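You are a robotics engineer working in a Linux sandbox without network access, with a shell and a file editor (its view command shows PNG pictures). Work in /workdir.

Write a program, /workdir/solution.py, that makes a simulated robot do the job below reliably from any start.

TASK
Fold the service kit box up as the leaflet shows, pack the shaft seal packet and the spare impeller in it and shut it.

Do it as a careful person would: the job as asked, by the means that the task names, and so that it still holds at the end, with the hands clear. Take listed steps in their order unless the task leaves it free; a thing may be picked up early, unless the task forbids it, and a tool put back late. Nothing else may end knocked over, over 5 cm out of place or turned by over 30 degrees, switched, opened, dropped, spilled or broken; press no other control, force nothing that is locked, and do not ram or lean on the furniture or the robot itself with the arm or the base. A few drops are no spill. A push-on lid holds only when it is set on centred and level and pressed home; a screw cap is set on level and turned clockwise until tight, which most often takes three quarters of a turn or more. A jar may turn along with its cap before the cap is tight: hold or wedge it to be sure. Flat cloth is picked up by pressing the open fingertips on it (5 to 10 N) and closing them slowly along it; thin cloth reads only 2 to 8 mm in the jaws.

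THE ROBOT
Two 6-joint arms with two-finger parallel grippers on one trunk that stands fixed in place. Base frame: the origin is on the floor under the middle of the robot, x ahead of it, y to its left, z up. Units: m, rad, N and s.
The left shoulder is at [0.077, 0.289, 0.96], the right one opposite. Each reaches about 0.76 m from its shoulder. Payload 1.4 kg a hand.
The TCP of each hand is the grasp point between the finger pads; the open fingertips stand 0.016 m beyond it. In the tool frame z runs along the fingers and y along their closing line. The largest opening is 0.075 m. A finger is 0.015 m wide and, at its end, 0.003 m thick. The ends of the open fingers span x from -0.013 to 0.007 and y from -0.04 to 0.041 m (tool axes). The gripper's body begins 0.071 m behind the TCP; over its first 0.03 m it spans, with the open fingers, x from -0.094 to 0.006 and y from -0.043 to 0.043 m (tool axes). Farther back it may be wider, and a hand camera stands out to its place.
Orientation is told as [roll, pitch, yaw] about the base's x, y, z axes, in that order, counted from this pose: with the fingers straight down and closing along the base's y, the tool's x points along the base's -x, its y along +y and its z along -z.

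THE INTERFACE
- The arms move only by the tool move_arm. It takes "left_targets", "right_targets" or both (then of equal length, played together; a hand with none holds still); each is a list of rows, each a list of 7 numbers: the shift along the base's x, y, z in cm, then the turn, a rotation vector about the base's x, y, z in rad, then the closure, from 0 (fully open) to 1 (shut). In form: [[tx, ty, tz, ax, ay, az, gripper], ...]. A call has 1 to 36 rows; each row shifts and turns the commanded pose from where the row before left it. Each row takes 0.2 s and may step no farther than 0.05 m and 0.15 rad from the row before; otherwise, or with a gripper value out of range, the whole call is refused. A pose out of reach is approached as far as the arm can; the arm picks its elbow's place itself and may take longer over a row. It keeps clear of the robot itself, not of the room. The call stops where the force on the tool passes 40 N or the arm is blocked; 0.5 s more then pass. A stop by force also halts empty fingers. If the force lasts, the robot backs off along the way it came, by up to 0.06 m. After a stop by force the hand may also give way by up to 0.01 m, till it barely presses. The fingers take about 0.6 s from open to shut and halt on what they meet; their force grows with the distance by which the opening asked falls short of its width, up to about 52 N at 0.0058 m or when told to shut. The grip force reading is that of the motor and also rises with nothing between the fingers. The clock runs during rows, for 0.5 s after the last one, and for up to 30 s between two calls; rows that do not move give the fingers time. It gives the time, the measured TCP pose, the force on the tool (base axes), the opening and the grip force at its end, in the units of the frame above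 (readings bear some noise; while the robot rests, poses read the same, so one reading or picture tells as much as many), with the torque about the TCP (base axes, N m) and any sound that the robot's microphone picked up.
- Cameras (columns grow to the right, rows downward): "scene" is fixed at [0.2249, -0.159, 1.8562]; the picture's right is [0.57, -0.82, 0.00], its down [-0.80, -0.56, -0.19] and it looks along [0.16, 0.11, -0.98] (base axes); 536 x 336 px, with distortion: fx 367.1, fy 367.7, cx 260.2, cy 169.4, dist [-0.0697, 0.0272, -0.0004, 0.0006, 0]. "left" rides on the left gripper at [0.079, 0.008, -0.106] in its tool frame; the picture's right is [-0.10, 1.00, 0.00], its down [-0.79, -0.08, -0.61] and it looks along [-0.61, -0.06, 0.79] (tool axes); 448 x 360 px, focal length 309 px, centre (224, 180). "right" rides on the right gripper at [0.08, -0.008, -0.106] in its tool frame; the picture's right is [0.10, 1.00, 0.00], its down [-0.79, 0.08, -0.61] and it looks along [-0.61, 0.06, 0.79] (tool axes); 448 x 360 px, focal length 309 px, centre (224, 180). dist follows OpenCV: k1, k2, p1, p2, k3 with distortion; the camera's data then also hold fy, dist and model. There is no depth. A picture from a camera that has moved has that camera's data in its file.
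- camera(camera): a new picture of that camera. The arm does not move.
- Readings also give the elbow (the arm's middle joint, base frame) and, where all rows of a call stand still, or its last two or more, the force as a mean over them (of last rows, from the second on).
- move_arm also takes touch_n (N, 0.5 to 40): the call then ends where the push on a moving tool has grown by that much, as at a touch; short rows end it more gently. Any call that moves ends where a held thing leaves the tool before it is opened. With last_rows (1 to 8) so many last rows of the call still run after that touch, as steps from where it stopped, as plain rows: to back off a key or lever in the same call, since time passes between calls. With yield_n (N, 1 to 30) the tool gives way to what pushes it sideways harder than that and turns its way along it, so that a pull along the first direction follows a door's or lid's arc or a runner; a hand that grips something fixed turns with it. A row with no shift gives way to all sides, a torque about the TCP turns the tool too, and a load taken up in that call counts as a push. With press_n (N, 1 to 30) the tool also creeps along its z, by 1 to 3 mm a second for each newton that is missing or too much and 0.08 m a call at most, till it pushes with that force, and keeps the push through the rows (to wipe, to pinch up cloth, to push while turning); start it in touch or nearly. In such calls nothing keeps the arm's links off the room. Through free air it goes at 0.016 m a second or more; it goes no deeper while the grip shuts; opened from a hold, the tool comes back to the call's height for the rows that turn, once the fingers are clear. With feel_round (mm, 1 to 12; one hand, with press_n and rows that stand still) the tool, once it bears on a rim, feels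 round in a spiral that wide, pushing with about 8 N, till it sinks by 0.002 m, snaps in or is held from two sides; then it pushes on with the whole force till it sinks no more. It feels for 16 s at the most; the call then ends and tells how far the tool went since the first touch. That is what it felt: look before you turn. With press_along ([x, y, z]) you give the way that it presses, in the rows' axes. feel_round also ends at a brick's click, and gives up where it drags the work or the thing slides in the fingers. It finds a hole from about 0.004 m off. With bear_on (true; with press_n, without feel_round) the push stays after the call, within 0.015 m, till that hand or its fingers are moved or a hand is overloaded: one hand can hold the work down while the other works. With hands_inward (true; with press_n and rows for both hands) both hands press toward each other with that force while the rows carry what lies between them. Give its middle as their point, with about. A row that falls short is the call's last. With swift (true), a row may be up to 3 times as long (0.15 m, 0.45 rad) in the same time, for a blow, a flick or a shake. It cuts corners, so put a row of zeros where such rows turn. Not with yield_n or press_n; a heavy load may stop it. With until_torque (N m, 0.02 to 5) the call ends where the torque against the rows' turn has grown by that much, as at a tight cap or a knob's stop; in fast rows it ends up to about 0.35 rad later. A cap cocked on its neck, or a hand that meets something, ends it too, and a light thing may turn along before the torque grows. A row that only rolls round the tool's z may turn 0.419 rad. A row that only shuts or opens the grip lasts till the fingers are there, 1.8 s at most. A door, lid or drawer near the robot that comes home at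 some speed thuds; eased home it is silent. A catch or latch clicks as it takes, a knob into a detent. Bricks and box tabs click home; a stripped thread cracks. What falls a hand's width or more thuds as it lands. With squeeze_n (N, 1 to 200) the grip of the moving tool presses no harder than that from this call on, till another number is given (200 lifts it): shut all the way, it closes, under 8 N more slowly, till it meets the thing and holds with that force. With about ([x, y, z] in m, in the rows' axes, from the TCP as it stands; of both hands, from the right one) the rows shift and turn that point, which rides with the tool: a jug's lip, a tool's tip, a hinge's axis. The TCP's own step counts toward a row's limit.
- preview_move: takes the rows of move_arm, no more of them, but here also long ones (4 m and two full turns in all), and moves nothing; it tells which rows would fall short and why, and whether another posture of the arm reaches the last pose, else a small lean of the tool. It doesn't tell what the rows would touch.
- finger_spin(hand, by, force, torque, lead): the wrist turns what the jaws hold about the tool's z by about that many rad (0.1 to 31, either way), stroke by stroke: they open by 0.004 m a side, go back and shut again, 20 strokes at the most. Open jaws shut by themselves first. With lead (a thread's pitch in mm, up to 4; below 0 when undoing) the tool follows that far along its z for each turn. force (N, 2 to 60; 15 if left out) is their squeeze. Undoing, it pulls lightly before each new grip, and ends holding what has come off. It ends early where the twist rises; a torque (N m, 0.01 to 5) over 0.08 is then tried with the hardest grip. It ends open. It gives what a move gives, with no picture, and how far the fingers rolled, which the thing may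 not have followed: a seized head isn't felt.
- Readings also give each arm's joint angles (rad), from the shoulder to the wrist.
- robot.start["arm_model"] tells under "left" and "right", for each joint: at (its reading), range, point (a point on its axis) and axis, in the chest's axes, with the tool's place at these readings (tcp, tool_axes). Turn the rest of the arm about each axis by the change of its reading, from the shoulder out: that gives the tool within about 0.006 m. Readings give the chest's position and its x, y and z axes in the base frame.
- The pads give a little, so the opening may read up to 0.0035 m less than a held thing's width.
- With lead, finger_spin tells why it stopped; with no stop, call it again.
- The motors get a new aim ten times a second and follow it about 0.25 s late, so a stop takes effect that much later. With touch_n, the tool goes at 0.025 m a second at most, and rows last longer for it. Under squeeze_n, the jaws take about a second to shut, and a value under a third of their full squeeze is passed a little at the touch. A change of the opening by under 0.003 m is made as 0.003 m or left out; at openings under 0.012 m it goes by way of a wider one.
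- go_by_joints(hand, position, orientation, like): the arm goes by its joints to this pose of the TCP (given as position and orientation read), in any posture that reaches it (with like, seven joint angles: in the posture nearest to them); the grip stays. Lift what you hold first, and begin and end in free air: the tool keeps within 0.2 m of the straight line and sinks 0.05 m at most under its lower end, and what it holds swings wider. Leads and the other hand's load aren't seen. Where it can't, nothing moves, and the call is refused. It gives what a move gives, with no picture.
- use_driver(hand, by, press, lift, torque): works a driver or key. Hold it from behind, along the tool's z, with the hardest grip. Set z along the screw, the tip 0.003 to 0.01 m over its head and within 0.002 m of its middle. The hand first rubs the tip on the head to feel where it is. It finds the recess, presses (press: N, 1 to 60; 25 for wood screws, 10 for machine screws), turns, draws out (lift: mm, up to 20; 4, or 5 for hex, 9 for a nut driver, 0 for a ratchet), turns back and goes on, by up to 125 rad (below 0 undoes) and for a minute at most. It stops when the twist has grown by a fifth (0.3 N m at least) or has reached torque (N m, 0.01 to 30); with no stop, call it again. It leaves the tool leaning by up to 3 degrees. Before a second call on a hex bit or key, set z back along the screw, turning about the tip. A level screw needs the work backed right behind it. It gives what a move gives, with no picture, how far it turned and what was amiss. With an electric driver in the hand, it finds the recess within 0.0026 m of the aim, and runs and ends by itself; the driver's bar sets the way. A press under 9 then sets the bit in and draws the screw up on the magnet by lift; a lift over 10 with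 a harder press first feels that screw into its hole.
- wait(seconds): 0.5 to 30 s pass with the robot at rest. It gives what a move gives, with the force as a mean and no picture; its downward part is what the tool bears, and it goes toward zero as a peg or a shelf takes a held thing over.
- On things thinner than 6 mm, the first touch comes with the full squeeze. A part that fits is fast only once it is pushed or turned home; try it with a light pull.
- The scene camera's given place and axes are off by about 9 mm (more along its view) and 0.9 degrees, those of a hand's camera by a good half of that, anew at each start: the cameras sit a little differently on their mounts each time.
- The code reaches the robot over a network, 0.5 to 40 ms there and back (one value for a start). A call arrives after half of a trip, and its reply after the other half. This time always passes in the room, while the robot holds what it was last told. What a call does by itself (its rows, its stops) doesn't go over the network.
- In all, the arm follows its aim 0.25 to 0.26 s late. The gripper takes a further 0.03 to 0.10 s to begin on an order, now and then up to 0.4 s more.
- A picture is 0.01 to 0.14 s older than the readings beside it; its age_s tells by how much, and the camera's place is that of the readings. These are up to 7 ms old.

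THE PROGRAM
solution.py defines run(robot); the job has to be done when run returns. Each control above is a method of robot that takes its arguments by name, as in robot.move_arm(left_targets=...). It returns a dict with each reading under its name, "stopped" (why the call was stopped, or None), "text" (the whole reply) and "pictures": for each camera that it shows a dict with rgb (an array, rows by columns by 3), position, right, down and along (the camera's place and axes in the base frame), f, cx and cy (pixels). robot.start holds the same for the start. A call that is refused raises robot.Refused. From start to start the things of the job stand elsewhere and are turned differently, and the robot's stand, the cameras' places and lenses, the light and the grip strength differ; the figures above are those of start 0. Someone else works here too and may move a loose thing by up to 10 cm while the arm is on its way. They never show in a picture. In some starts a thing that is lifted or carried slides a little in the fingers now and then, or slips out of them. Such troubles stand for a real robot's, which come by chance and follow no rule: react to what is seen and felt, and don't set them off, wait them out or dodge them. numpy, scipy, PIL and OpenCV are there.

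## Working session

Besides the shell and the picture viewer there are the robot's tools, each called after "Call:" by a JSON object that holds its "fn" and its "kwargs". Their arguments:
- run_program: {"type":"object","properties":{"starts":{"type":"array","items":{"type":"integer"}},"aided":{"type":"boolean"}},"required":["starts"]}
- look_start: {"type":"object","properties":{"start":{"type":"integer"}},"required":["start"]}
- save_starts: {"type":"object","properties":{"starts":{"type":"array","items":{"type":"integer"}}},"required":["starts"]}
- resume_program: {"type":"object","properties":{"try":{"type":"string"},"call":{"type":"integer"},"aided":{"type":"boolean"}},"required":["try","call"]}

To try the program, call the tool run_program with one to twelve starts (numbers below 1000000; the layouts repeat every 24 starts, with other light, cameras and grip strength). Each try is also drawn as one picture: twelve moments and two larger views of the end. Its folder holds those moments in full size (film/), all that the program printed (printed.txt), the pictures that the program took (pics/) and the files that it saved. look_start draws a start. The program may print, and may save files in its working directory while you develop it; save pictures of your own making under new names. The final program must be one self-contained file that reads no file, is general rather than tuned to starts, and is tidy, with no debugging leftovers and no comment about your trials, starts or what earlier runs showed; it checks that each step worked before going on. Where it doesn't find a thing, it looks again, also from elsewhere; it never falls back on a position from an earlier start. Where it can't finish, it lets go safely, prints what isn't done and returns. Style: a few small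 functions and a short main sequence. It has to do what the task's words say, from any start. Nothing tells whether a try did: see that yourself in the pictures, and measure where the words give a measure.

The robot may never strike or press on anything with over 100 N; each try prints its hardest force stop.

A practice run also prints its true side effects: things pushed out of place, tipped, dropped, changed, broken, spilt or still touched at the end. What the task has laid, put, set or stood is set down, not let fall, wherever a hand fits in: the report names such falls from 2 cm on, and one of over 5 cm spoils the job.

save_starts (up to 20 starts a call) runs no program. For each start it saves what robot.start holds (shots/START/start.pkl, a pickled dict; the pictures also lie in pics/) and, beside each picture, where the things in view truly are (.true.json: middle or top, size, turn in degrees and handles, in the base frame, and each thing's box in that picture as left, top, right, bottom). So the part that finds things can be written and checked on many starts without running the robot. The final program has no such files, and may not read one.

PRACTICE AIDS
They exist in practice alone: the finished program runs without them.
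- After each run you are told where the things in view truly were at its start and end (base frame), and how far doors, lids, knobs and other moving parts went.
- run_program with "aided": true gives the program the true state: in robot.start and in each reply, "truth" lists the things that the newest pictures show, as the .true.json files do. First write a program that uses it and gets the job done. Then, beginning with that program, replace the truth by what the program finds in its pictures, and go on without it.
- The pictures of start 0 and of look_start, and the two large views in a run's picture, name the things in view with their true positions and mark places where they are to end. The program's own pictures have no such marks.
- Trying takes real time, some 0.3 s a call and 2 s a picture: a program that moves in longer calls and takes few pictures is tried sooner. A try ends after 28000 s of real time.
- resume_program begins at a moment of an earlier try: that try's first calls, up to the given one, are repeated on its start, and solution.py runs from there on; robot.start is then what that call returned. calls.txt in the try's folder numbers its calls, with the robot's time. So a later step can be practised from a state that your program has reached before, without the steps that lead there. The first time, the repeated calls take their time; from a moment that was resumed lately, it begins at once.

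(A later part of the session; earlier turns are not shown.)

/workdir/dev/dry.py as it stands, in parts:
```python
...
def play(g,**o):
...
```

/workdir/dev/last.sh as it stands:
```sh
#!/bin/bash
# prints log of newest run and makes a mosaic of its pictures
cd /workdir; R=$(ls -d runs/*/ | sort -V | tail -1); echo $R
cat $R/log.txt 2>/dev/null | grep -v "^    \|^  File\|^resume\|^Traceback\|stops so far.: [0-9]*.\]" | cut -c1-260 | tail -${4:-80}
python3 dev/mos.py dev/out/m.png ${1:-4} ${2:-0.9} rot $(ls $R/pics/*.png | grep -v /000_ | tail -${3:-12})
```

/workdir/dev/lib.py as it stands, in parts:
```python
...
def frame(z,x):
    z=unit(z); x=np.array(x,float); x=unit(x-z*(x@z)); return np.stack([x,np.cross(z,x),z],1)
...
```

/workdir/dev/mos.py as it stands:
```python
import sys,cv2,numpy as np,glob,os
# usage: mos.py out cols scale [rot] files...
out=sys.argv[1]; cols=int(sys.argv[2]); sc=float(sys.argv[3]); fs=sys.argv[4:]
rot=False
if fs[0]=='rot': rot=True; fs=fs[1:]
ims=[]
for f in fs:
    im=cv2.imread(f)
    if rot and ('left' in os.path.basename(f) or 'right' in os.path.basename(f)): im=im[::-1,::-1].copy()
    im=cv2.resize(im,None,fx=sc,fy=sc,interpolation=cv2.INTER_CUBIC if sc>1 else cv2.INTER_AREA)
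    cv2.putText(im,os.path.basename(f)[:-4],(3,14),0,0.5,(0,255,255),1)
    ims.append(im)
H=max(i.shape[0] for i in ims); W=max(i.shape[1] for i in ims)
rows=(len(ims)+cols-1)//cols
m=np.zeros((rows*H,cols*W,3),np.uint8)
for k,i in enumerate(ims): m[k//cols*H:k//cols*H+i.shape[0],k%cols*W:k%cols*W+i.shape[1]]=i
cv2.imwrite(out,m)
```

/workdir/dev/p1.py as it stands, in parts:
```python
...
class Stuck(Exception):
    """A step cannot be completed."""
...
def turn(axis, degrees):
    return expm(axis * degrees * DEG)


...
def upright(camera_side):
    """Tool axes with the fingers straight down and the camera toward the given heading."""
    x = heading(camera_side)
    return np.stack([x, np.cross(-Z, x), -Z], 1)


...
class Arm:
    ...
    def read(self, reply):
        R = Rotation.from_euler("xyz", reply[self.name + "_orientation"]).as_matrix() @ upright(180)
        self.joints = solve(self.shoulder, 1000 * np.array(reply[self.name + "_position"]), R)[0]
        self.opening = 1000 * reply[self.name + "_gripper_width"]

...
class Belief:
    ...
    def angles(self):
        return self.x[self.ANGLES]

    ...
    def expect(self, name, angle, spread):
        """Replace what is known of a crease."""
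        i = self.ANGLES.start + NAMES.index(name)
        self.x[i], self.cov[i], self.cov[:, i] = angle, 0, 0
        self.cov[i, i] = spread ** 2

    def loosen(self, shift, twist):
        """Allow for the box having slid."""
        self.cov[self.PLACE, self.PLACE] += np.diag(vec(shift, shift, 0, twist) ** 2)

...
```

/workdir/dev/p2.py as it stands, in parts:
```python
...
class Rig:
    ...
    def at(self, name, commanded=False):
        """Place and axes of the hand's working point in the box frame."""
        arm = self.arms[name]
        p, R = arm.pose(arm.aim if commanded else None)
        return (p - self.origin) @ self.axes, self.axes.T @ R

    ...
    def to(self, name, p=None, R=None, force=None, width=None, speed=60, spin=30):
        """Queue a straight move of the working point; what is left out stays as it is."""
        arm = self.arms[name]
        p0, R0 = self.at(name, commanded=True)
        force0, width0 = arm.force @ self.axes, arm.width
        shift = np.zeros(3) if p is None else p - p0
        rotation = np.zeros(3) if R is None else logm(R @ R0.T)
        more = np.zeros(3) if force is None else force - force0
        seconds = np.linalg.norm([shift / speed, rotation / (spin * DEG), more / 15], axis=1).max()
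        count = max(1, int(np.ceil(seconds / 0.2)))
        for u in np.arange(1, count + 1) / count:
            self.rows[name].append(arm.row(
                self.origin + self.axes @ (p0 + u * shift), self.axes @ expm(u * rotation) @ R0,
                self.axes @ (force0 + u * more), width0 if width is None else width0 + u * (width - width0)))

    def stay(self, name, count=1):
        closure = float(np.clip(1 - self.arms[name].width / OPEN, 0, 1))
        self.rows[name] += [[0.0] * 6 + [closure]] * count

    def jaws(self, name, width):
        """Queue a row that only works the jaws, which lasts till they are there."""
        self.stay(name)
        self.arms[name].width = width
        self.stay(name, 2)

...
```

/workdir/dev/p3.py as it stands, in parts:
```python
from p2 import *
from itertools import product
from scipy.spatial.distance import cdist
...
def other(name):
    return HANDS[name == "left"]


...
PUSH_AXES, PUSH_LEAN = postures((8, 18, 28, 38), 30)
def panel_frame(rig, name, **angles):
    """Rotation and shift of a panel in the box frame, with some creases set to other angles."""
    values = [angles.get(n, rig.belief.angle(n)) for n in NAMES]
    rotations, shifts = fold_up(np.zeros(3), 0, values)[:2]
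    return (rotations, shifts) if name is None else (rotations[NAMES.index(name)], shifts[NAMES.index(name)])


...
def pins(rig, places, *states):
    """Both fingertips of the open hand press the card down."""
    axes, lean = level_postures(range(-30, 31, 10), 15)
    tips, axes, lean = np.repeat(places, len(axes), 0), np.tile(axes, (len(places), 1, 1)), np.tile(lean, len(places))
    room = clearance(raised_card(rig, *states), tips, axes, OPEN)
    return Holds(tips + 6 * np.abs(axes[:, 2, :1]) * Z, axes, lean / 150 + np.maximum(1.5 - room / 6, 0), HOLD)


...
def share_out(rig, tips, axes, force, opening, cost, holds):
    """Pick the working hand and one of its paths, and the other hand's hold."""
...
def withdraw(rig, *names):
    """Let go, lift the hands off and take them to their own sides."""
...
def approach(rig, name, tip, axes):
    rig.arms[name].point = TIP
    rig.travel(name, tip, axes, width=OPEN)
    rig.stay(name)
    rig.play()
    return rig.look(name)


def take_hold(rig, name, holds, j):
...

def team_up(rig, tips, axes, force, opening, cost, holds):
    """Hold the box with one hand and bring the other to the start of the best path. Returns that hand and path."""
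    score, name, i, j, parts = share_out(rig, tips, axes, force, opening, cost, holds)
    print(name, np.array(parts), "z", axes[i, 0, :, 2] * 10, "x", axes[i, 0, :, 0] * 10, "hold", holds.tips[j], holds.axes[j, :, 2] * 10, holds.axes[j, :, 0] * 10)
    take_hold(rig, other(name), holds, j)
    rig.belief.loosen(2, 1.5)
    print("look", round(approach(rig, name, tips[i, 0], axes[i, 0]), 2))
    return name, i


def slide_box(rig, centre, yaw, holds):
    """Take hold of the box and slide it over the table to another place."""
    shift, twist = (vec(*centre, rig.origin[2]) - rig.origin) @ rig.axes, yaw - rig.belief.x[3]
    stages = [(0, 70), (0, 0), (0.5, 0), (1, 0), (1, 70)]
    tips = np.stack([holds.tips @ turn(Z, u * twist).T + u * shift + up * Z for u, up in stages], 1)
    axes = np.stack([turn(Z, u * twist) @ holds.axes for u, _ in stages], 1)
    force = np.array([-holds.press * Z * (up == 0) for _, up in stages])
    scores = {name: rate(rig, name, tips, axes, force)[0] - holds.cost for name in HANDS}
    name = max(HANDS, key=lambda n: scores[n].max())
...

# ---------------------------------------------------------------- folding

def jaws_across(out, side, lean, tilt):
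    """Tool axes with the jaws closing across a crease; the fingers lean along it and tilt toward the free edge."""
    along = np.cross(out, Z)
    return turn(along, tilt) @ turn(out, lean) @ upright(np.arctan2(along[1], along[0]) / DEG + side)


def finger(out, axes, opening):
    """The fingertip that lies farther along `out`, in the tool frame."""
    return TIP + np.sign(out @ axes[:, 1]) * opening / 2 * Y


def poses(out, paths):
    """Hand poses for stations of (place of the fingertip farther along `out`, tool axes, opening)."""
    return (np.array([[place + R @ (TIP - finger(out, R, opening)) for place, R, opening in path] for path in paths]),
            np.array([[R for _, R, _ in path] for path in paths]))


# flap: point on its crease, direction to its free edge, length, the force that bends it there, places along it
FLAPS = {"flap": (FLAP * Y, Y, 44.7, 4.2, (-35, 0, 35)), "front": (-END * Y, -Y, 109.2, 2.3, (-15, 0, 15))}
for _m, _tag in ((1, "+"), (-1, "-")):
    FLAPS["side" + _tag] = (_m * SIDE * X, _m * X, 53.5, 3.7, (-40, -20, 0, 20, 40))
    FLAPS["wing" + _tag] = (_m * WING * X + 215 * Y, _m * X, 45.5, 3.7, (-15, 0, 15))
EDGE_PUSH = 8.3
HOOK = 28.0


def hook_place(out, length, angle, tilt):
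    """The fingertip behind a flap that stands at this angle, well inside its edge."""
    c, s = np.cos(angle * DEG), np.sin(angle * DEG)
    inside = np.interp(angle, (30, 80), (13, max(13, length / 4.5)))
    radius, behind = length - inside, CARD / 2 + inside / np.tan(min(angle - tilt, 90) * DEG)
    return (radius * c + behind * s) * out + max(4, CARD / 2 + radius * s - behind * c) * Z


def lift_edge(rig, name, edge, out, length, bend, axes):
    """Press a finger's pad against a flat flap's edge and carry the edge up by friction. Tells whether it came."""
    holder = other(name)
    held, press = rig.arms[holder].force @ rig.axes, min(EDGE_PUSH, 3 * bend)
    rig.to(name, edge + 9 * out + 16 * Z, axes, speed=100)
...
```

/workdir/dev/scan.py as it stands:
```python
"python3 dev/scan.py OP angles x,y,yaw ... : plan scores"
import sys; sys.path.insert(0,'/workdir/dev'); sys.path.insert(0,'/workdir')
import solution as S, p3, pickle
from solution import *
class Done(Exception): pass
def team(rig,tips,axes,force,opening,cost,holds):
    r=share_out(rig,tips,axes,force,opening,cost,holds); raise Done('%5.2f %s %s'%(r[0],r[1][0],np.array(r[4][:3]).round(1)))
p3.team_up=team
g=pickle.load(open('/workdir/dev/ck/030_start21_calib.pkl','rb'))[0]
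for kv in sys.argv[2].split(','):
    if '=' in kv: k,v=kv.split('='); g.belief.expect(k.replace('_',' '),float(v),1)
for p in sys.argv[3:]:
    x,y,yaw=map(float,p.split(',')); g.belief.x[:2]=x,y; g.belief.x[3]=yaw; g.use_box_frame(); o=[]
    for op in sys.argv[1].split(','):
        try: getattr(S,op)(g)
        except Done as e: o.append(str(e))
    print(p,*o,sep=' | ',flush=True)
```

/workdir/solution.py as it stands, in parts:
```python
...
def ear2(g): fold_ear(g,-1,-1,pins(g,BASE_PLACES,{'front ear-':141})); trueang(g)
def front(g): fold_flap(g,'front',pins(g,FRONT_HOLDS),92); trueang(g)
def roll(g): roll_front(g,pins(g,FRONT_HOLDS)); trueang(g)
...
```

Call:
{"fn": "resume_program", "kwargs": {"try": "069_start21", "call": 180, "aided": true}}

```text
start 21: the program ran to its end; ended at 452 s after 31 calls; force stops 0; side effects: none; picture: runs/071_start21/film.png
truly, at the start (base frame, m): service kit box middle [0.501, 0.055, 0.741], turned 19.0 degrees; shaft seal packet middle [0.767, -0.179, 0.749], turned -83.0 degrees; service kit box inside top [0.5, 0.056, 0.743], turned 19.0 degrees; spare impeller middle [0.632, -0.221, 0.748], turned -42.0 degrees; service kit box lid flap middle [0.407, 0.334, 0.741], turned to 0.0 degrees (shut 90.0, open 0.0); service kit box left front ear middle [0.426, -0.079, 0.741], turned to -0.0 degrees (shut 90.0, open 0.0); service kit box lid middle [0.436, 0.245, 0.741], turned to 0.0 degrees (shut 90.0, open 0.0); service kit box left side middle [0.393, 0.018, 0.741], turned to -0.0 degrees (shut 90.0, open 0.0); service kit box left lid wing middle [0.339, 0.216, 0.741], turned to 0.0 degrees (shut 90.0, open 0.0); service kit box right lid wing middle [0.532, 0.281, 0.741], turned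 to 0.0 degrees (shut 90.0, open 0.0); service kit box inner wall middle [0.552, -0.1, 0.741], turned to -0.0 degrees (shut 90.0, open 0.0); service kit box wall top middle [0.543, -0.072, 0.741], turned to -0.0 degrees (shut 90.0, open 0.0); service kit box front wall middle [0.534, -0.043, 0.741], turned to -0.0 degrees (shut 90.0, open 0.0); service kit box left back ear middle [0.361, 0.116, 0.741], turned to 0.0 degrees (shut 90.0, open 0.0); service kit box back wall middle [0.468, 0.152, 0.741], turned to -0.0 degrees (shut 90.0, open 0.0); service kit box right back ear middle [0.575, 0.188, 0.741], turned to 0.0 degrees (shut 90.0, open 0.0)
truly, at the end (base frame, m): service kit box middle [0.403, 0.098, 0.741], turned 36.0 degrees; shaft seal packet middle [0.767, -0.179, 0.749], turned -83.0 degrees; service kit box inside top [0.402, 0.099, 0.743], turned 36.0 degrees; spare impeller middle [0.632, -0.221, 0.748], turned -42.0 degrees; service kit box lid flap middle [0.228, 0.336, 0.742], turned to 0.2 degrees (shut 90.0, open 0.0); service kit box lid middle [0.284, 0.26, 0.742], turned to -0.3 degrees (shut 90.0, open 0.0); service kit box right lid wing middle [0.364, 0.323, 0.742], turned to 0.4 degrees (shut 90.0, open 0.0); service kit box right back ear middle [0.415, 0.234, 0.768], turned to -0.5 degrees (shut 90.0, open 0.0); service kit box left lid wing middle [0.199, 0.202, 0.742], turned to 0.3 degrees (shut 90.0, open 0.0); service kit box back wall middle [0.342, 0.181, 0.742], turned to 0.2 degrees (shut 90.0, open 0.0); service kit box left back ear middle [0.267, 0.126, 0.768], turned to -6.6 degrees (shut 90.0, open 0.0); service kit box right side middle [0.475, 0.151, 0.768], turned to 82.5 degrees (shut 90.0, open 0.0); service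 kit box left side middle [0.331, 0.045, 0.768], turned to 84.0 degrees (shut 90.0, open 0.0); service kit box inner wall middle [0.454, 0.028, 0.806], turned to 30.7 degrees (shut 90.0, open 0.0); service kit box right front ear middle [0.496, 0.073, 0.772], turned to 85.6 degrees (shut 90.0, open 0.0); service kit box left front ear middle [0.399, 0.0, 0.771], turned to 82.8 degrees (shut 90.0, open 0.0)
truly, parts that move: service kit box lid flap turns from 90 (shut) to 0 (open) degrees: 0 at the start, 0 to 0.2 on the way, 0.2 at the end; service kit box left front ear turns from 90 (shut) to 0 (open) degrees: -0 at the start, -0 to 102.9 on the way, 82.8 at the end; service kit box lid turns from 90 (shut) to 0 (open) degrees: 0 at the start, -0.3 to 0 on the way, -0.3 at the end; service kit box left side turns from 90 (shut) to 0 (open) degrees: -0 at the start, -0 to 91.1 on the way, 84 at the end; service kit box left lid wing turns from 90 (shut) to 0 (open) degrees: 0 at the start, 0 to 0.3 on the way, 0.3 at the end; service kit box right lid wing turns from 90 (shut) to 0 (open) degrees: 0 at the start, 0 to 0.5 on the way, 0.4 at the end; service kit box inner wall turns from 90 (shut) to 0 (open) degrees: -0 at the start, -0 to 59.1 on the way, 30.7 at the end; service kit box wall top turns from 90 (shut) to 0 (open) degrees: -0 at the start, -0 to 99.2 on the way, 96.9 at the end
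```

```bash
cd /workdir; dev/last.sh 4 0.9 12 150 | cut -c1-180
```

```text
runs/071_start21/
right [ 1.2  0.8 15.6] z [ 2.1  3.3 -9.2] x [-9.8  0.7 -2. ] hold [ 0. 55.  6.] [ 1.3 -4.8 -8.7] [-2.2  8.4 -5. ]
183 hold 0.99 l:-4,61,3 P0,0,-19 w74.9 g0 box[402  99 741] 36 t0 fe-=81 s-=82 in=1 tp=29 fr=36 be-=-7 s+=82 fe+=85
look 0.87
roll (-15, 0, 12, 20)
186 swept [ -15.  -151.8   27.1] 0.0 r:-14,-150,26 P-0,-0,0 w58.0 g0
187 swept [ -15.  -129.4   58.5] -0.8 r:-15,-122,59 P-0,0,1 w57.8 g0 tp=30 fr=47
188 swept [-15.  -94.6  73.2] -1.0 r:-14,-93,71 P0,2,-1 w57.8 g0 fe-=85 s-=80 tp=35 fr=69
189 swept [-15.  -67.3  73.5] -1.5 r:-14,-64,71 P-0,2,-2 w57.8 g0 fe-=97 in=3 tp=40 fr=91 fe+=96
190 swept [-15.  -59.3  66.5] -1.6 r:-15,-59,66 P0,5,-9 w57.8 g0 fe-=100 in=10 tp=48 fe+=102
191 swept [-15.  -56.2  59.5] -1.0 r:-15,-60,64 P1,3,-15 w58.0 g0 in=12 tp=50
192 swept [-15.  -55.6  54. ] -0.2 r:-15,-60,62 P1,2,-17 w58.1 g1 s-=82 in=14 tp=53 fe+=100
193 swept [-15.  -55.6  54. ] 0.5 r:-15,-60,60 P1,1,-17 w58.1 g1 fe-=102 s-=83 in=13 tp=59 fe+=102
194 swept [-15.  -39.7  55. ] 1.2 r:-15,-58,61 P2,4,-14 w57.8 g0 tp=61
195 swept [-15.  -30.4  47.6] 2.4 r:-15,-56,60 P2,6,-17 w57.7 g0 in=15 tp=62 s+=84
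196 swept [-15. -34.  37.] 2.5 r:-15,-56,58 P3,5,-20 w50.1 g0 fe-=103 s-=84 tp=66 fe+=103
197 swept [-15.  -40.4  27.9] 2.5 r:-15,-56,56 P4,4,-21 w41.5 g0 s-=86 in=16 tp=71 s+=86
198 swept [-15.  -40.4  27.9] 2.5 r:-15,-56,56 P4,4,-21 w41.5 g0 tp=73
199 swept [-15.  -40.4  27.9] 2.5 r:-15,-56,56 P4,3,-21 w41.5 g0
200 held r:-15,-56,55 P4,3,-21 w41.5 g0 tp=75 s+=87
202 pinched r:-15,-46,48 P3,2,-17 w17.9 g10 fe-=92 s-=91 in=19 tp=99 s+=91 fe+=93
204 pinched r:-14,-47,47 P3,2,-17 w14.7 g21 in=31 fe+=92
206 pinched r:-14,-49,47 P3,2,-17 w10.3 g44 fe-=90 in=59 fe+=91
211 == roll box[403  98 741] 36 t0 fe-=83 s-=84 in=31 tp=97 fr=52 be-=-7 s+=82 fe+=86 | est[406.5  88.4 744.6  35.5] s-=84 s+=82 fe-=83 fe+=86 be-=-7 fr=52 tp=97 in=31
```

```bash
cd /workdir; rm -f dev/ck/071* dev/ck/069_start21_front*; cp dev/p3.py dev/p3_071.py; python3 - <<'E'
s=open('dev/p3.py').read()
s=s.replace("from itertools import product","from collections import namedtuple\nfrom itertools import product")
a=s.index('def team_up'); b=s.index('def slide_box')
s=s[:a]+s[b:]
a=s.index('# ---------------------------------------------------------------- folding')
s=s[:a]+'''# ---------------------------------------------------------------- folding

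# where a point of the hand is to be, the tool axes, the jaws' opening, that point, the way it pushes, and its force
Station = namedtuple("Station", "place axes opening point normal force")


def team_up(rig, choices, route, cost, holds):
    """Hold the box with one hand and bring the other over the start of the best route. Returns hand and choice."""
    routes = [route(*choice) for choice in choices]
    routes = [[r[0]._replace(place=r[0].place + 70 * Z, opening=OPEN, force=0 * Z)] + r for r in routes]
    tips = np.array([[s.place + s.axes @ (TIP - s.point) for s in r] for r in routes])
    axes = np.array([[s.axes for s in r] for r in routes])
    score, name, i, j, parts = share_out(rig, tips, axes, np.array([s.force for s in routes[0]]),
                                         np.array([s.opening for s in routes[0]]), np.array(cost), holds)
    print(name, np.array(parts), choices[i], "hold", holds.tips[j], holds.axes[j, :, 2] * 10, holds.axes[j, :, 0] * 10)
    take_hold(rig, other(name), holds, j)
    rig.belief.loosen(2, 1.5)
    print("look", round(approach(rig, name, tips[i, 0], axes[i, 0]), 2))
    return name, choices[i]


def sweep(rig, name, stations, rows_held=15):
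    """Carry a panel through the stations.

    The soft arm only keeps to the path if it is led by the panel's resistance, so that push is corrected on the way.
    """
    more = 0
    for k, s in enumerate(stations + stations[-1:] * 4):
        rig.arms[name].point = s.point
        rig.to(name, s.place, s.axes, (s.force + more * s.normal) * (k > 0), s.opening, speed=30)
        if k % 2 == 0:
            rig.stay(name)
            rig.play()
            more = np.clip(more + (k > 0) * np.clip((s.place - rig.at(name)[0]) @ s.normal / 9, -2.5, 1.2), -2, 2.5)
            rig.debug(f"swept {s.place} {more:.1f}", name)
    rig.stay(name, rows_held)
    rig.play()
    rig.debug("held", name)


def back_off(rig, name, stations):
    for s in stations[::-1]:
        rig.arms[name].point = s.point
        rig.to(name, s.place, s.axes, 0 * Z, s.opening)


def set_after(held):
    """The angle to which a crease springs back."""
    return 0.635 * held - 6


def jaws_across(out, side, lean, tilt):
    """Tool axes with the jaws closing across a crease; the fingers lean along it and tilt toward the free edge."""
    along = np.cross(out, Z)
    return turn(along, tilt) @ turn(out, lean) @ upright(np.arctan2(along[1], along[0]) / DEG + side)


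def finger(out, axes, opening):
    """The fingertip that lies farther along `out`, in the tool frame."""
    return TIP + np.sign(out @ axes[:, 1]) * opening / 2 * Y


# a point on its crease, the direction to its free edge, its length, the force that bends it there, places along it
Flap = namedtuple("Flap", "crease out length bend slides")
FLAPS = {"flap": Flap(FLAP * Y, Y, 44.7, 4.2, (-35, 0, 35)),
         "front": Flap(-END * Y, -Y, 109.2, 2.3, (-12, 0, 12)), "top": Flap(-129.6 * Y, -Y, 56.2, 4, (-12, 0, 12))}
for _m, _tag in ((1, "+"), (-1, "-")):
    FLAPS["side" + _tag] = Flap(_m * SIDE * X, _m * X, 53.5, 3.7, (-40, -20, 0, 20, 40))
    FLAPS["wing" + _tag] = Flap(_m * WING * X + 215 * Y, _m * X, 45.5, 3.7, (-15, 0, 15))
EDGE_PUSH = 8.3


def hook_choices(flap):
    """Places along the crease, sides for the camera, leans and tilts, with their costs."""
    choices = list(product(flap.slides, (0, 180), range(-24, 25, 6), (-8, -18, -28)))
    return choices, [(lean / 35) ** 2 + abs(slide) / 300 + tilt / 100 for slide, _, lean, tilt in choices]


def hook_route(flap, angles, slide, side, lean, tilt):
    """The outer finger at the flat flap's edge, and then behind the flap at each of the angles."""
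    crease, out, length, bend, _ = flap
    crease = crease + slide * np.abs(np.cross(out, Z)) + 6 * abs(np.sin(lean * DEG)) * Z
    axes = jaws_across(out, side, lean, -7)
    stations = [Station(crease + length * out, axes, OPEN, finger(out, axes, OPEN), -out, -3 * Z - EDGE_PUSH * out)]
    for angle in angles:
        now, opening = np.interp(angle, (40, 110), (-7, tilt)), np.interp(angle, (60, 100), (OPEN, 26))
        T, axes = turn(np.cross(out, Z), angle), jaws_across(out, side, lean, now)
        place = T @ ((length - 13) * out - (CARD / 2 + 13 / np.tan(min(angle - now, 90) * DEG)) * Z)
        place[2] = max(4, place[2] + CARD / 2)
        stations.append(Station(crease + place, axes, opening, finger(out, axes, opening), T @ Z,
                                bend * T @ (Z - np.interp(angle, (40, 90), (1, 0)) * out)))
    return stations


def lift_edge(rig, name, flap, edge, axes):
    """Press a finger's pad against a flat flap's edge and carry the edge up by friction. Tells whether it came."""
    holder, out = other(name), flap.out
    held, press = rig.arms[holder].force @ rig.axes, min(EDGE_PUSH, 3 * flap.bend)
    rig.to(name, edge + 9 * out + 16 * Z, axes, speed=100)
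    rig.stay(name)
    rig.to(name, edge + 9 * out, speed=25)
    rig.to(name, force=-4 * Z)
    rig.to(name, edge, force=-4 * Z - 6 * out, speed=15)
    rig.to(holder, force=held + 2 * out)
    rig.stay(name, 2)
    rig.play()
    rig.debug("at edge", name)
    crease = rig.at(name)[0] * [1, 1, 0] + edge[2] * Z - flap.length * out
    rig.to(name, force=-2 * Z - press * out)
    rig.to(holder, force=held + (press - 4.5) * out)
    for angle in np.r_[0:21:1.5, 21:40:3]:
        T = turn(np.cross(out, Z), angle)
        rig.to(name, crease + flap.length * T @ out, force=T @ (flap.bend * min(0.08 + angle / 16.5, 1) * Z - press * out))
    rig.stay(name, 15)
    rig.play()
    rig.debug("lifted", name)
    came = np.linalg.norm(rig.at(name)[0] - rig.at(name, commanded=True)[0]) < 4.6 * press
    rig.to(name, force=np.zeros(3))
    rig.to(holder, force=held)
    rig.to(name, crease + (flap.length + 12) * out + 38 * Z)
    return came


def lift_flap(rig, name, flap, choice):
    """Raise a flat flap's edge far enough for a finger to get behind it."""
    edge, = hook_route(flap, (), *choice)
    rig.arms[name].point = edge.point
    if not any(lift_edge(rig, name, flap, edge.place, jaws_across(flap.out, *choice[1:3], tilt))
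               for tilt in (-7, -4, -10, -6, -3, -12)):
        raise Stuck("a flap could not be lifted")
    rig.to(name, edge.place + 12 * flap.out + 5 * Z, edge.axes)
    rig.play(); rig.debug("released", name)


def fold_flap(rig, panel, holds, over):
    """Lift a flap's edge, hook the finger behind it, carry it past upright and hold it till the crease has set."""
    flap = FLAPS[panel]
    choices, cost = hook_choices(flap)
    name, choice = team_up(rig, choices, lambda *c: hook_route(flap, (60, 100, over), *c), cost, holds)
    lift_flap(rig, name, flap, choice)
    stations = hook_route(flap, np.linspace(15, over, 13), *choice)[1:]
    sweep(rig, name, stations)
    back_off(rig, name, stations[5:])
    withdraw(rig, name, other(name))
    rig.belief.loosen(3, 1)
    rig.belief.expect(panel, set_after(over), 6)


BASE_PLACES = np.array([[x, y, CARD] for x in range(-40, 41, 20) for y in range(-60, 61, 20)])
LID_PLACES = np.array([[x, y, CARD] for x in (-45, -20, 0, 20, 45) for y in (170, 190, 210, 230)])

# the shut fingers up to 22 mm above their tips
SHUT_TIP = np.array([[x - 1.1 * up * (x < 0), y + np.sign(y) * 0.35 * up, -up] for x in (-6, 6) for y in (-3, 3) for up in (0, 22)])


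def fold_ear(rig, m, n, holds, over=141):
    """Push an ear in with the shut fingers and hold it till its crease has set."""
    panel = ("front" if n < 0 else "back") + " ear" + "+-"[m < 0]
    frames = [panel_frame(rig, panel, **{panel: a}) for a in np.linspace(rig.belief.angle(panel) - 18, over, 13)]
    places = np.array([R @ vec(m * 113, n * (EAR + 46), 0) + t for R, t in frames])
    normals = np.array([R[:, 2] for R, _ in frames])
    bulk = np.einsum("aij,kj,si->ask", PUSH_AXES, SHUT_TIP, normals).max(2)

    def route(i, step=4):
        return [Station(places[k] - bulk[i, k] * normals[k], PUSH_AXES[i], 1, TIP, normals[k], 1.5 * normals[k])
                for k in range(0, 13, step)]

    name, (i,) = team_up(rig, [(i,) for i in range(len(PUSH_AXES))], route, PUSH_LEAN / 50 + bulk.max(1) / 25, holds)
    rig.jaws(name, 1)
    sweep(rig, name, route(i, 1))
    back_off(rig, name, route(i, 1)[5:])
    withdraw(rig, name, other(name))
    rig.belief.loosen(3, 1)
    rig.belief.expect(panel, set_after(over), 8)


def raise_front(rig, holds):
    """Crease the front wall's top well, then take the inner wall in the jaws and draw the front wall up by it."""
    def creasing(angles, *choice):
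        return [s._replace(force=s.force - 3 * Z * (30 < angle < 100))
                for s, angle in zip(hook_route(FLAPS["top"], angles, *choice)[1:], angles)]

    def drawing(fronts, slide, side, lean, tilt):
        stations = []
        for front in fronts:
            slope = np.interp(front, (0, 45), (85, 90 - tilt))
            R, t = panel_frame(rig, "inner", front=front, top=slope - front, inner=0)
            normal = turn(-X, front) @ Z
            stations.append(Station(R @ vec(slide, -158, CARD / 2) + t, jaws_across(-Y, side, lean, 90 - slope), 0, TIP,
                                    normal, 4 * normal * (front > 0)))
        return stations

    choices, cost = hook_choices(FLAPS["top"])
    name, choice = team_up(rig, choices, lambda *c: hook_route(FLAPS["top"], (60, 130), *c) + drawing((0, 68), *c), cost, holds)
    lift_flap(rig, name, FLAPS["front"], choice)
    stations = creasing(np.linspace(20, 132, 13), *choice)
    sweep(rig, name, stations)
    back_off(rig, name, [s._replace(opening=30) for s in stations[6:]])
    stations = drawing(np.linspace(0, 68, 9), *choice)
    back_off(rig, name, [stations[0]._replace(opening=30)])
    rig.jaws(name, 0)
    rig.play(squeeze_n=25)
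    rig.debug("gripped", name)
    sweep(rig, name, stations)
    rig.to(name, force=0 * Z)
    rig.jaws(name, 50)
    rig.play()
    withdraw(rig, name, other(name))
    rig.belief.loosen(3, 1)
    rig.belief.expect("front", set_after(68), 6)
    rig.belief.expect("top", 65, 8)


FRONT_HOLDS = np.array([[x, y, CARD] for x in (-25, 0, 25) for y in (15, 30, 45, 55)])
RAISE_HOLDS = np.array([[x, y, CARD] for x in (-25, 0, 25) for y in (-15, 0, 15, 30)])
# the angles of the front wall, its top and its inner wall; how far along that the finger pushes; how hard ahead and down
ROLL = [(15, 65, 0, 14, 0, 0), (28, 65, 0, 14, 0, 0), (40, 67, 0, 14, 1, 0), (50, 70, 0, 14, 2, 1), (60, 72, 0, 14, 2.5, 1.5),
        (70, 75, 0, 14, 3, 2), (80, 78, 0, 14, 3, 2.5), (88, 80, 0, 16, 3, 3), (90, 80, 0, 24, 3, 3), (90, 80, 3, 32, 3, 4),
        (90, 82, 8, 39, 3, 5), (90, 85, 13, 40, 2, 6), (90, 85, 20, 40, 1, 7), (90, 85, 28, 40, 1, 7), (90, 85, 36, 40, 0, 7),
        (90, 85, 43, 40, 0, 7), (90, 85, 50, 40, 0, 7)]


def roll_front(rig, holds):
    """Push the front wall upright, roll its inner wall over the ears and squeeze the two together till the tabs click."""
    def route(slide, side, lean, tilt, steps=[ROLL[k] for k in (0, 7, 11, -1)]):
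        stations = []
        for front, top, inner, radius, ahead, down in steps:
            R, t = panel_frame(rig, "inner", front=front, top=top, inner=inner)
            place, normal = R @ vec(slide, -136.5 - radius, 0) + t, R[:, 2]
            axes = jaws_across(-Y, side, lean, -np.interp(top + inner, (90, 140), (tilt, 0)))
            opening = np.interp(top + inner, (100, 125), (58, place[1] + END + 6))
            back = np.array([[0, 0, 0], [0, 3, 0], [0, 7.5, -13]]) * [1, np.sign(axes[1, 1]), 1] @ axes.T
            stations.append(Station(place - (back @ normal).max() * normal, axes, opening, finger(Y, axes, opening),
                                    normal if top + inner <= 90 else -Z, vec(0, ahead, -down)))
        return stations

    choices = list(product((-15, 0, 15), (0, 180), range(-24, 25, 6), (-10, 0, 10, 20)))
    name, choice = team_up(rig, choices, route, [(lean / 35) ** 2 + abs(slide) / 300 - tilt / 50
                                                 for slide, _, lean, tilt in choices], holds)
    rig.jaws(name, 58)
    sweep(rig, name, route(*choice, ROLL), 2)
    for squeeze in (10, 25, 50):
        rig.jaws(name, 0)
        rig.stay(name, 5)
        rig.play(squeeze_n=squeeze)
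        rig.debug("pinched", name)
    withdraw(rig, name, other(name))
    rig.belief.loosen(3, 1)
    for panel in ("front", "top", "inner", "front ear+", "front ear-", "side+", "side-"):
        rig.belief.expect(panel, 90, 2)
'''
open('dev/p3.py','w').write(s)
s=open('solution.py').read()
s=s.replace("fold_flap(g,'front',pins(g,FRONT_HOLDS),92)","raise_front(g,pins(g,RAISE_HOLDS))")
open('solution.py','w').write(s)
s=open('dev/scan.py').read()
s=s.replace("def team(rig,tips,axes,force,opening,cost,holds):\n    r=share_out(rig,tips,axes,force,opening,cost,holds); raise","real=share_out\ndef team(*a):\n    r=real(*a); raise").replace("p3.team_up=team","p3.share_out=team")
open('dev/scan.py','w').write(s)
E
python3 dev/dry.py 069_start21_move4 front roll;  python3 dev/dry.py 061_start21_move2 side1 side2 move3 ear1 ear2
```

```text
right [ 1.1  0.8 20.2] (-12, 0, 12, -28) hold [-25.  30.   3.] [  0.   0. -10.] [-7.1 -7.1  0. ]
look 1
  GAP 9
== front 0.8
right [ 1.2  0.8 16.7] (-15, 0, 12, 20) hold [ 0. 55.  6.] [ 1.3 -4.8 -8.7] [-2.2  8.4 -5. ]
look 1
== roll 0.8
right [ 1.   0.8 15.2] (0, 0, -12, -28) hold [40. 20.  4.] [-1.7  0.4 -9.8] [-9.5  2.5  1.7]
look 1
  GAP 10
== side1 2.1
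left [ 1.1  0.8 -0.3] (40, 180, 0, -28) hold [-40.  60.   6.] [ 5.  -0.  -8.7] [-8.7  0.  -5. ]
look 1
== side2 0.9
slide left 0.9805567121085659 [86.5 15.  26. ]
look 1
== move3 0.0
left [-0.   0.8 26.9] (243,) hold [-40.  20.   6.] [ 5.  -0.  -8.7] [-8.7  0.  -5. ]
look 1
== ear1 0.6
right [-0.1  0.7 30.8] (147,) hold [20.  0.  6.] [-4.8 -1.3 -8.7] [ 8.4  2.2 -5. ]
look 1
== ear2 1.3
```

```bash
cd /workdir; python3 - <<'E'
s=open('dev/p3.py').read()
s=s.replace("slope = np.interp(front, (0, 45), (85, 90 - tilt))","slope = np.interp(front, (20, 62), (85, 104))").replace("lean, 90 - slope), 0, TIP","lean, slope - 90), 0, TIP")
s=s.replace("drawing((0, 68), *c)","drawing((0, 62), *c)").replace("np.linspace(0, 68, 9)","np.linspace(0, 62, 9)").replace("set_after(68)","set_after(62)")
open('dev/p3.py','w').write(s)
E
python3 dev/dry.py 069_start21_move4 front roll
```

```text
right [1.2 0.8 1.8] (0, 0, 12, -28) hold [ 0. 30.  6.] [ 1.3 -4.8 -8.7] [-2.2  8.4 -5. ]
look 1
== front 0.9
right [ 1.2  0.8 16.7] (-15, 0, 12, 20) hold [ 0. 55.  6.] [ 1.3 -4.8 -8.7] [-2.2  8.4 -5. ]
look 1
== roll 0.9
```

```bash
cd /workdir; python3 - <<'E'
s=open('dev/p3.py').read()
s=s.replace("(20, 62), (85, 104))","(30, 55), (85, 98))").replace("drawing((0, 62), *c)","drawing((0, 55), *c)").replace("np.linspace(0, 62, 9)","np.linspace(0, 55, 9)").replace("set_after(62)","set_after(55)").replace("for y in (-15, 0, 15, 30)])","for y in (10, 25, 40)])")
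open('dev/p3.py','w').write(s)
E
python3 dev/dry.py 069_start21_move4 front roll
```

```text
right [ 1.2  0.8 28.9] (0, 0, 12, -28) hold [ 0. 40.  6.] [ 1.3 -4.8 -8.7] [-2.2  8.4 -5. ]
look 1
== front 0.7
right [ 1.2  0.8 16.7] (-15, 0, 12, 20) hold [ 0. 55.  6.] [ 1.3 -4.8 -8.7] [-2.2  8.4 -5. ]
look 1
== roll 0.8
```

Call:
{"fn": "resume_program", "kwargs": {"try": "069_start21", "call": 157, "aided": true}}

```text
start 21: the program ran to its end; ended at 457 s after 61 calls; force stops 0; side effects: none; picture: runs/072_start21/film.png
truly, at the start (base frame, m): service kit box middle [0.501, 0.055, 0.741], turned 19.0 degrees; shaft seal packet middle [0.767, -0.179, 0.749], turned -83.0 degrees; service kit box inside top [0.5, 0.056, 0.743], turned 19.0 degrees; spare impeller middle [0.632, -0.221, 0.748], turned -42.0 degrees; service kit box lid flap middle [0.407, 0.334, 0.741], turned to 0.0 degrees (shut 90.0, open 0.0); service kit box left front ear middle [0.426, -0.079, 0.741], turned to -0.0 degrees (shut 90.0, open 0.0); service kit box lid middle [0.436, 0.245, 0.741], turned to 0.0 degrees (shut 90.0, open 0.0); service kit box left side middle [0.393, 0.018, 0.741], turned to -0.0 degrees (shut 90.0, open 0.0); service kit box left lid wing middle [0.339, 0.216, 0.741], turned to 0.0 degrees (shut 90.0, open 0.0); service kit box right lid wing middle [0.532, 0.281, 0.741], turned to 0.0 degrees (shut 90.0, open 0.0); service kit box inner wall middle [0.552, -0.1, 0.741], turned to -0.0 degrees (shut 90.0, open 0.0); service kit box wall top middle [0.543, -0.072, 0.741], turned to -0.0 degrees (shut 90.0, open 0.0); service kit box front wall middle [0.534, -0.043, 0.741], turned to -0.0 degrees (shut 90.0, open 0.0); service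 kit box left back ear middle [0.361, 0.116, 0.741], turned to 0.0 degrees (shut 90.0, open 0.0); service kit box back wall middle [0.468, 0.152, 0.741], turned to -0.0 degrees (shut 90.0, open 0.0); service kit box right back ear middle [0.575, 0.188, 0.741], turned to 0.0 degrees (shut 90.0, open 0.0)
truly, at the end (base frame, m): service kit box middle [0.403, 0.098, 0.741], turned 36.0 degrees; shaft seal packet middle [0.767, -0.179, 0.749], turned -83.0 degrees; service kit box inside top [0.402, 0.1, 0.743], turned 36.0 degrees; spare impeller middle [0.632, -0.221, 0.748], turned -42.0 degrees; service kit box lid flap middle [0.229, 0.336, 0.742], turned to 0.2 degrees (shut 90.0, open 0.0); service kit box lid middle [0.284, 0.261, 0.742], turned to -0.4 degrees (shut 90.0, open 0.0); service kit box right lid wing middle [0.365, 0.324, 0.742], turned to 0.4 degrees (shut 90.0, open 0.0); service kit box right back ear middle [0.416, 0.235, 0.768], turned to -0.5 degrees (shut 90.0, open 0.0); service kit box left lid wing middle [0.2, 0.203, 0.742], turned to 0.3 degrees (shut 90.0, open 0.0); service kit box back wall middle [0.342, 0.182, 0.742], turned to 0.3 degrees (shut 90.0, open 0.0); service kit box left back ear middle [0.266, 0.125, 0.767], turned to -6.6 degrees (shut 90.0, open 0.0); service kit box right side middle [0.476, 0.152, 0.768], turned to 81.5 degrees (shut 90.0, open 0.0); service kit box left side middle [0.329, 0.044, 0.768], turned to 78.7 degrees (shut 90.0, open 0.0); service kit box left front ear middle [0.398, -0.002, 0.773], turned to 81.4 degrees (shut 90.0, open 0.0); service kit box right front ear middle [0.497, 0.074, 0.772], turned to 85.6 degrees (shut 90.0, open 0.0); service kit box inner wall middle [0.477, -0.003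, 0.81], turned to 3.5 degrees (shut 90.0, open 0.0)
truly, parts that move: service kit box lid flap turns from 90 (shut) to 0 (open) degrees: 0 at the start, 0 to 0.3 on the way, 0.2 at the end; service kit box left front ear turns from 90 (shut) to 0 (open) degrees: -0 at the start, -19.3 to 139.7 on the way, 81.4 at the end; service kit box lid turns from 90 (shut) to 0 (open) degrees: 0 at the start, -0.5 to 0.1 on the way, -0.4 at the end; service kit box left side turns from 90 (shut) to 0 (open) degrees: -0 at the start, -0 to 143.2 on the way, 78.7 at the end; service kit box left lid wing turns from 90 (shut) to 0 (open) degrees: 0 at the start, 0 to 0.4 on the way, 0.3 at the end; service kit box right lid wing turns from 90 (shut) to 0 (open) degrees: 0 at the start, 0 to 0.6 on the way, 0.4 at the end; service kit box inner wall turns from 90 (shut) to 0 (open) degrees: -0 at the start, -0.3 to 14.8 on the way, 3.5 at the end; service kit box wall top turns from 90 (shut) to 0 (open) degrees: -0 at the start, -0 to 59.8 on the way, 23.9 at the end
```

```bash
cd /workdir; dev/last.sh 4 0.9 12 150 | cut -c1-180
```

```text
runs/072_start21/
right [ 1.2  0.8 28.9] (0, 0, 12, -28) hold [ 0. 40.  6.] [ 1.3 -4.8 -8.7] [-2.2  8.4 -5. ]
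160 hold 0.99 l:-4,45,3 P1,-0,-20 w74.9 g0 box[402  99 741] 36 t0 fe-=81 s-=84 be-=-7 s+=82 fe+=86
look 0.96
163 at edge r:2,-181,1 P-0,5,-4 w75.0 g2
165 lifted r:1,-134,67 P-0,4,-2 w74.7 g2 in=13 tp=56 fr=13
166 released r:1,-197,7 P1,-0,-3 w74.6 g0 in=-0 tp=27 fr=0
167 swept [   0.  -179.4    5.2] 0.0 r:-1,-181,3 P-0,0,1 w74.7 g0
168 swept [   0.  -172.2   18.7] -0.9 r:-2,-151,11 P-0,3,-0 w74.7 g2 in=6 tp=45 fr=4
169 swept [   0.  -158.3   35.7] -1.9 r:-6,-138,22 P-1,1,1 w74.7 g1 tp=47 fr=11
170 swept [   0.  -141.5   44.3] -2.0 r:-8,-135,29 P0,1,-0 w55.4 g1 fr=13
171 swept [   0.  -127.6   45.9] -1.6 r:-8,-133,29 P0,2,0 w32.5 g2
172 swept [   0.  -113.9   43. ] -0.4 r:-7,-130,30 P1,5,2 w26.1 g2 in=5 tp=46 fr=16
173 swept [   0.  -101.8   35.9] 0.6 r:-4,-127,23 P1,7,-2 w26.3 g3 fr=15
174 swept [   0.  -101.8   35.9] 1.7 r:-4,-126,22 P1,7,-2 w26.3 g3 tp=47
175 swept [   0.  -101.8   35.9] 2.5 r:-4,-126,22 P0,8,-3 w26.3 g3
176 held r:-4,-126,22 P0,8,-3 w26.3 g4
177 gripped r:-1,-131,28 P0,-0,-0 w2.3 g25 in=15 tp=60 fr=10
178 swept [   0.  -132.1   29.8] 0.0 r:-1,-131,28 P0,-0,-0 w2.3 g25
179 swept [   0.  -130.6   42.4] -0.3 r:-1,-125,44 P0,0,3 w2.3 g25 in=9 tp=49 fr=26
180 swept [   0.  -126.1   54.3] -0.6 r:-1,-118,53 P0,0,3 w2.3 g25 in=6 tp=40 fr=38
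181 swept [   0.  -116.    64.8] -0.9 r:-1,-109,62 P0,1,3 w2.3 g25 in=4 tp=36 fr=50
182 swept [   0. -103.   73.] -1.2 r:-1,-96,68 P0,1,2 w2.3 g25 fe-=84 s-=82 in=3 tp=32 fr=63
183 swept [   0. -103.   73.] -1.5 r:-1,-96,67 P0,1,2 w2.3 g25
184 swept [   0. -103.   73.] -1.8 r:-1,-96,67 P0,1,2 w2.3 g25
185 held r:-1,-96,68 P-0,1,3 w2.3 g25
190 == front box[403  98 741] 36 t0 fe-=81 s-=82 in=4 tp=31 fr=33 be-=-7 s+=82 fe+=85 | est[407.9  87.1 744.5  35.5] s-=83 s+=82 fe-=81 fe+=85 be-=-7 fr=33 tp=31 in=4
right [ 1.2  0.8 16.7] (-15, 0, 12, 20) hold [ 0. 55.  6.] [ 1.3 -4.8 -8.7] [-2.2  8.4 -5. ]
193 hold 1.00 l:-4,61,3 P1,0,-19 w74.9 g0
look 0.96
196 swept [ -15.  -138.    34.6] 0.0 r:-14,-137,35 P0,-0,-0 w59.7 g0 tp=29 fr=22
197 swept [ -15.  -114.8   56.7] -0.6 r:-17,-110,54 P-0,0,0 w59.7 g0 fr=26
198 swept [-15.  -91.3  64.9] -1.7 r:-18,-82,60 P0,0,-0 w59.7 g0 fr=28
199 swept [-15. -67.  63.] -2.0 r:-17,-65,59 P0,2,-0 w56.9 g0 tp=30 fr=40
200 swept [-15.  -46.4  61.3] -2.0 r:-15,-50,56 P0,3,-1 w56.9 g1 fr=54
201 swept [-15.  -30.8  57. ] -2.0 r:-17,-36,49 P-0,3,-1 w56.9 g1 fe-=84 s-=81 fr=66
202 swept [-15.  -30.7  46.2] -2.0 r:-17,-43,36 P-0,3,-3 w56.9 g1 fe-=82 in=6 tp=41 fr=58
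203 swept [-15.  -34.7  35.8] -2.0 r:-17,-54,27 P-0,3,-4 w49.3 g1 in=8 tp=48 fr=56
204 swept [-15.  -40.4  27.9] -2.0 r:-17,-61,23 P0,3,-5 w42.1 g2 tp=51 fr=58
205 swept [-15.  -40.4  27.9] -2.0 r:-17,-61,23 P0,3,-5 w42.1 g2
206 swept [-15.  -40.4  27.9] -2.0 r:-17,-61,23 P0,3,-5 w42.1 g2
207 held r:-17,-61,23 P0,3,-5 w42.1 g1
209 pinched r:-18,-68,24 P1,4,-6 w25.0 g8 fr=60
211 pinched r:-18,-73,26 P1,5,-7 w15.9 g20 in=7 tp=45
213 pinched r:-17,-54,37 P2,3,-10 w2.3 g59 fe-=90 s-=79 in=-0 tp=4 fr=90 fe+=90
218 == roll box[403  98 741] 36 t0 fe-=81 s-=79 in=4 tp=24 fr=44 be-=-7 s+=82 fe+=86 | est[406.4  88.7 744.8  35.5] s-=79 s+=82 fe-=81 fe+=86 be-=-7 fr=44 tp=24 in=4
```

```bash
cd /workdir; rm -f dev/ck/072*; python3 - <<'E'
s=open('dev/p3.py').read()
a=s.index('    more = 0\n'); b=s.index('    rig.stay(name, rows_held)')
s=s[:a]+'''    more = np.zeros(3)
    for k, s in enumerate(stations + stations[-1:] * 2):
        rig.arms[name].point = s.point
        rig.to(name, s.place, s.axes, (s.force + more) * (k > 0), s.opening, speed=40)
        rig.stay(name)
        rig.play()
        error = (s.place - rig.at(name)[0]) * (k > 0)
        more = more + (error / vec(11, 11, 8) if s.normal is None else error @ s.normal * s.normal / 10)
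        more *= min(1, 3 / max(np.linalg.norm(more), 1e-6))
        rig.debug(f"swept {s.place} {more}", name)
'''+s[b:]
s=s.replace("np.interp(angle, (40, 110), (-7, tilt))","np.interp(angle, (70, 125), (-7, tilt))")
s=s.replace("finger(out, axes, opening), T @ Z,\n","finger(out, axes, opening), T @ Z if angle < 50 else None,\n")
s=s.replace("np.interp(angle, (40, 90), (1, 0)) * out","np.interp(angle, (35, 70), (1, 0)) * out")
a=s.index('    def creasing('); b=s.index('    def drawing(')
s=s[:a]+'''    def creasing(angles, *choice):
        return [s._replace(normal=None, force=np.interp(angle, (20, 60), (1, 4)) * turn(-X, max(angle, 90)) @ Z)
                for s, angle in zip(hook_route(FLAPS["top"], angles, *choice)[1:], angles)]

'''+s[b:]
s=s.replace("normal, 4 * normal * (front > 0)))","None, 3 * normal * (front > 0)))")
s=s.replace("normal if top + inner <= 90 else -Z, vec(0, ahead, -down)))","None, vec(0, ahead, -down)))")
open('dev/p3.py','w').write(s)
E
python3 dev/dry.py 069_start21_move4 front roll
```

```text
right [ 1.2  0.8 25.6] (0, 0, 12, -28) hold [ 0. 40.  6.] [ 1.3 -4.8 -8.7] [-2.2  8.4 -5. ]
look 1
== front 0.6
right [ 1.2  0.8 16.7] (-15, 0, 12, 20) hold [ 0. 55.  6.] [ 1.3 -4.8 -8.7] [-2.2  8.4 -5. ]
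look 1
== roll 0.7
```

Call:
{"fn": "resume_program", "kwargs": {"try": "069_start21", "call": 157, "aided": true}}

```text
start 21: the program ran to its end; ended at 470 s after 79 calls; force stops 0; side effects: none; picture: runs/073_start21/film.png
truly, at the start (base frame, m): service kit box middle [0.501, 0.055, 0.741], turned 19.0 degrees; shaft seal packet middle [0.767, -0.179, 0.749], turned -83.0 degrees; service kit box inside top [0.5, 0.056, 0.743], turned 19.0 degrees; spare impeller middle [0.632, -0.221, 0.748], turned -42.0 degrees; service kit box lid flap middle [0.407, 0.334, 0.741], turned to 0.0 degrees (shut 90.0, open 0.0); service kit box left front ear middle [0.426, -0.079, 0.741], turned to -0.0 degrees (shut 90.0, open 0.0); service kit box lid middle [0.436, 0.245, 0.741], turned to 0.0 degrees (shut 90.0, open 0.0); service kit box left side middle [0.393, 0.018, 0.741], turned to -0.0 degrees (shut 90.0, open 0.0); service kit box left lid wing middle [0.339, 0.216, 0.741], turned to 0.0 degrees (shut 90.0, open 0.0); service kit box right lid wing middle [0.532, 0.281, 0.741], turned to 0.0 degrees (shut 90.0, open 0.0); service kit box inner wall middle [0.552, -0.1, 0.741], turned to -0.0 degrees (shut 90.0, open 0.0); service kit box wall top middle [0.543, -0.072, 0.741], turned to -0.0 degrees (shut 90.0, open 0.0); service kit box front wall middle [0.534, -0.043, 0.741], turned to -0.0 degrees (shut 90.0, open 0.0); service kit box left back ear middle [0.361, 0.116, 0.741], turned to 0.0 degrees (shut 90.0, open 0.0); service kit box back wall middle [0.468, 0.152, 0.741], turned to -0.0 degrees (shut 90.0, open 0.0); service kit box right back ear middle [0.575, 0.188, 0.741], turned to 0.0 degrees (shut 90.0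, open 0.0)
truly, at the end (base frame, m): service kit box middle [0.403, 0.098, 0.741], turned 36.0 degrees; shaft seal packet middle [0.767, -0.179, 0.749], turned -83.0 degrees; service kit box inside top [0.402, 0.1, 0.743], turned 36.0 degrees; spare impeller middle [0.632, -0.221, 0.748], turned -42.0 degrees; service kit box lid flap middle [0.229, 0.336, 0.742], turned to 0.2 degrees (shut 90.0, open 0.0); service kit box lid middle [0.285, 0.261, 0.742], turned to -0.2 degrees (shut 90.0, open 0.0); service kit box right lid wing middle [0.365, 0.324, 0.742], turned to 0.4 degrees (shut 90.0, open 0.0); service kit box right back ear middle [0.416, 0.234, 0.768], turned to -0.5 degrees (shut 90.0, open 0.0); service kit box left lid wing middle [0.2, 0.203, 0.742], turned to 0.3 degrees (shut 90.0, open 0.0); service kit box back wall middle [0.342, 0.182, 0.742], turned to 0.2 degrees (shut 90.0, open 0.0); service kit box left back ear middle [0.268, 0.126, 0.768], turned to -6.6 degrees (shut 90.0, open 0.0); service kit box right side middle [0.476, 0.151, 0.768], turned to 82.5 degrees (shut 90.0, open 0.0); service kit box left side middle [0.331, 0.046, 0.768], turned to 84.0 degrees (shut 90.0, open 0.0); service kit box right front ear middle [0.497, 0.073, 0.772], turned to 85.6 degrees (shut 90.0, open 0.0); service kit box left front ear middle [0.4, 0.001, 0.771], turned to 82.6 degrees (shut 90.0, open 0.0); service kit box inner wall middle [0.46, 0.022, 0.813], turned to 4.4 degrees (shut 90.0, open 0.0)
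truly, parts that move: service kit box lid flap turns from 90 (shut) to 0 (open) degrees: 0 at the start, 0 to 0.3 on the way, 0.2 at the end; service kit box left front ear turns from 90 (shut) to 0 (open) degrees: -0 at the start, -0 to 121.9 on the way, 82.6 at the end; service kit box lid turns from 90 (shut) to 0 (open) degrees: 0 at the start, -0.3 to 0.1 on the way, -0.2 at the end; service kit box left side turns from 90 (shut) to 0 (open) degrees: -0 at the start, -0 to 91.5 on the way, 84 at the end; service kit box left lid wing turns from 90 (shut) to 0 (open) degrees: 0 at the start, 0 to 0.3 on the way, 0.3 at the end; service kit box right lid wing turns from 90 (shut) to 0 (open) degrees: 0 at the start, 0 to 0.5 on the way, 0.4 at the end; service kit box inner wall turns from 90 (shut) to 0 (open) degrees: -0 at the start, -1.6 to 15.9 on the way, 4.4 at the end; service kit box wall top turns from 90 (shut) to 0 (open) degrees: -0 at the start, -0 to 104.6 on the way, 61.2 at the end
```

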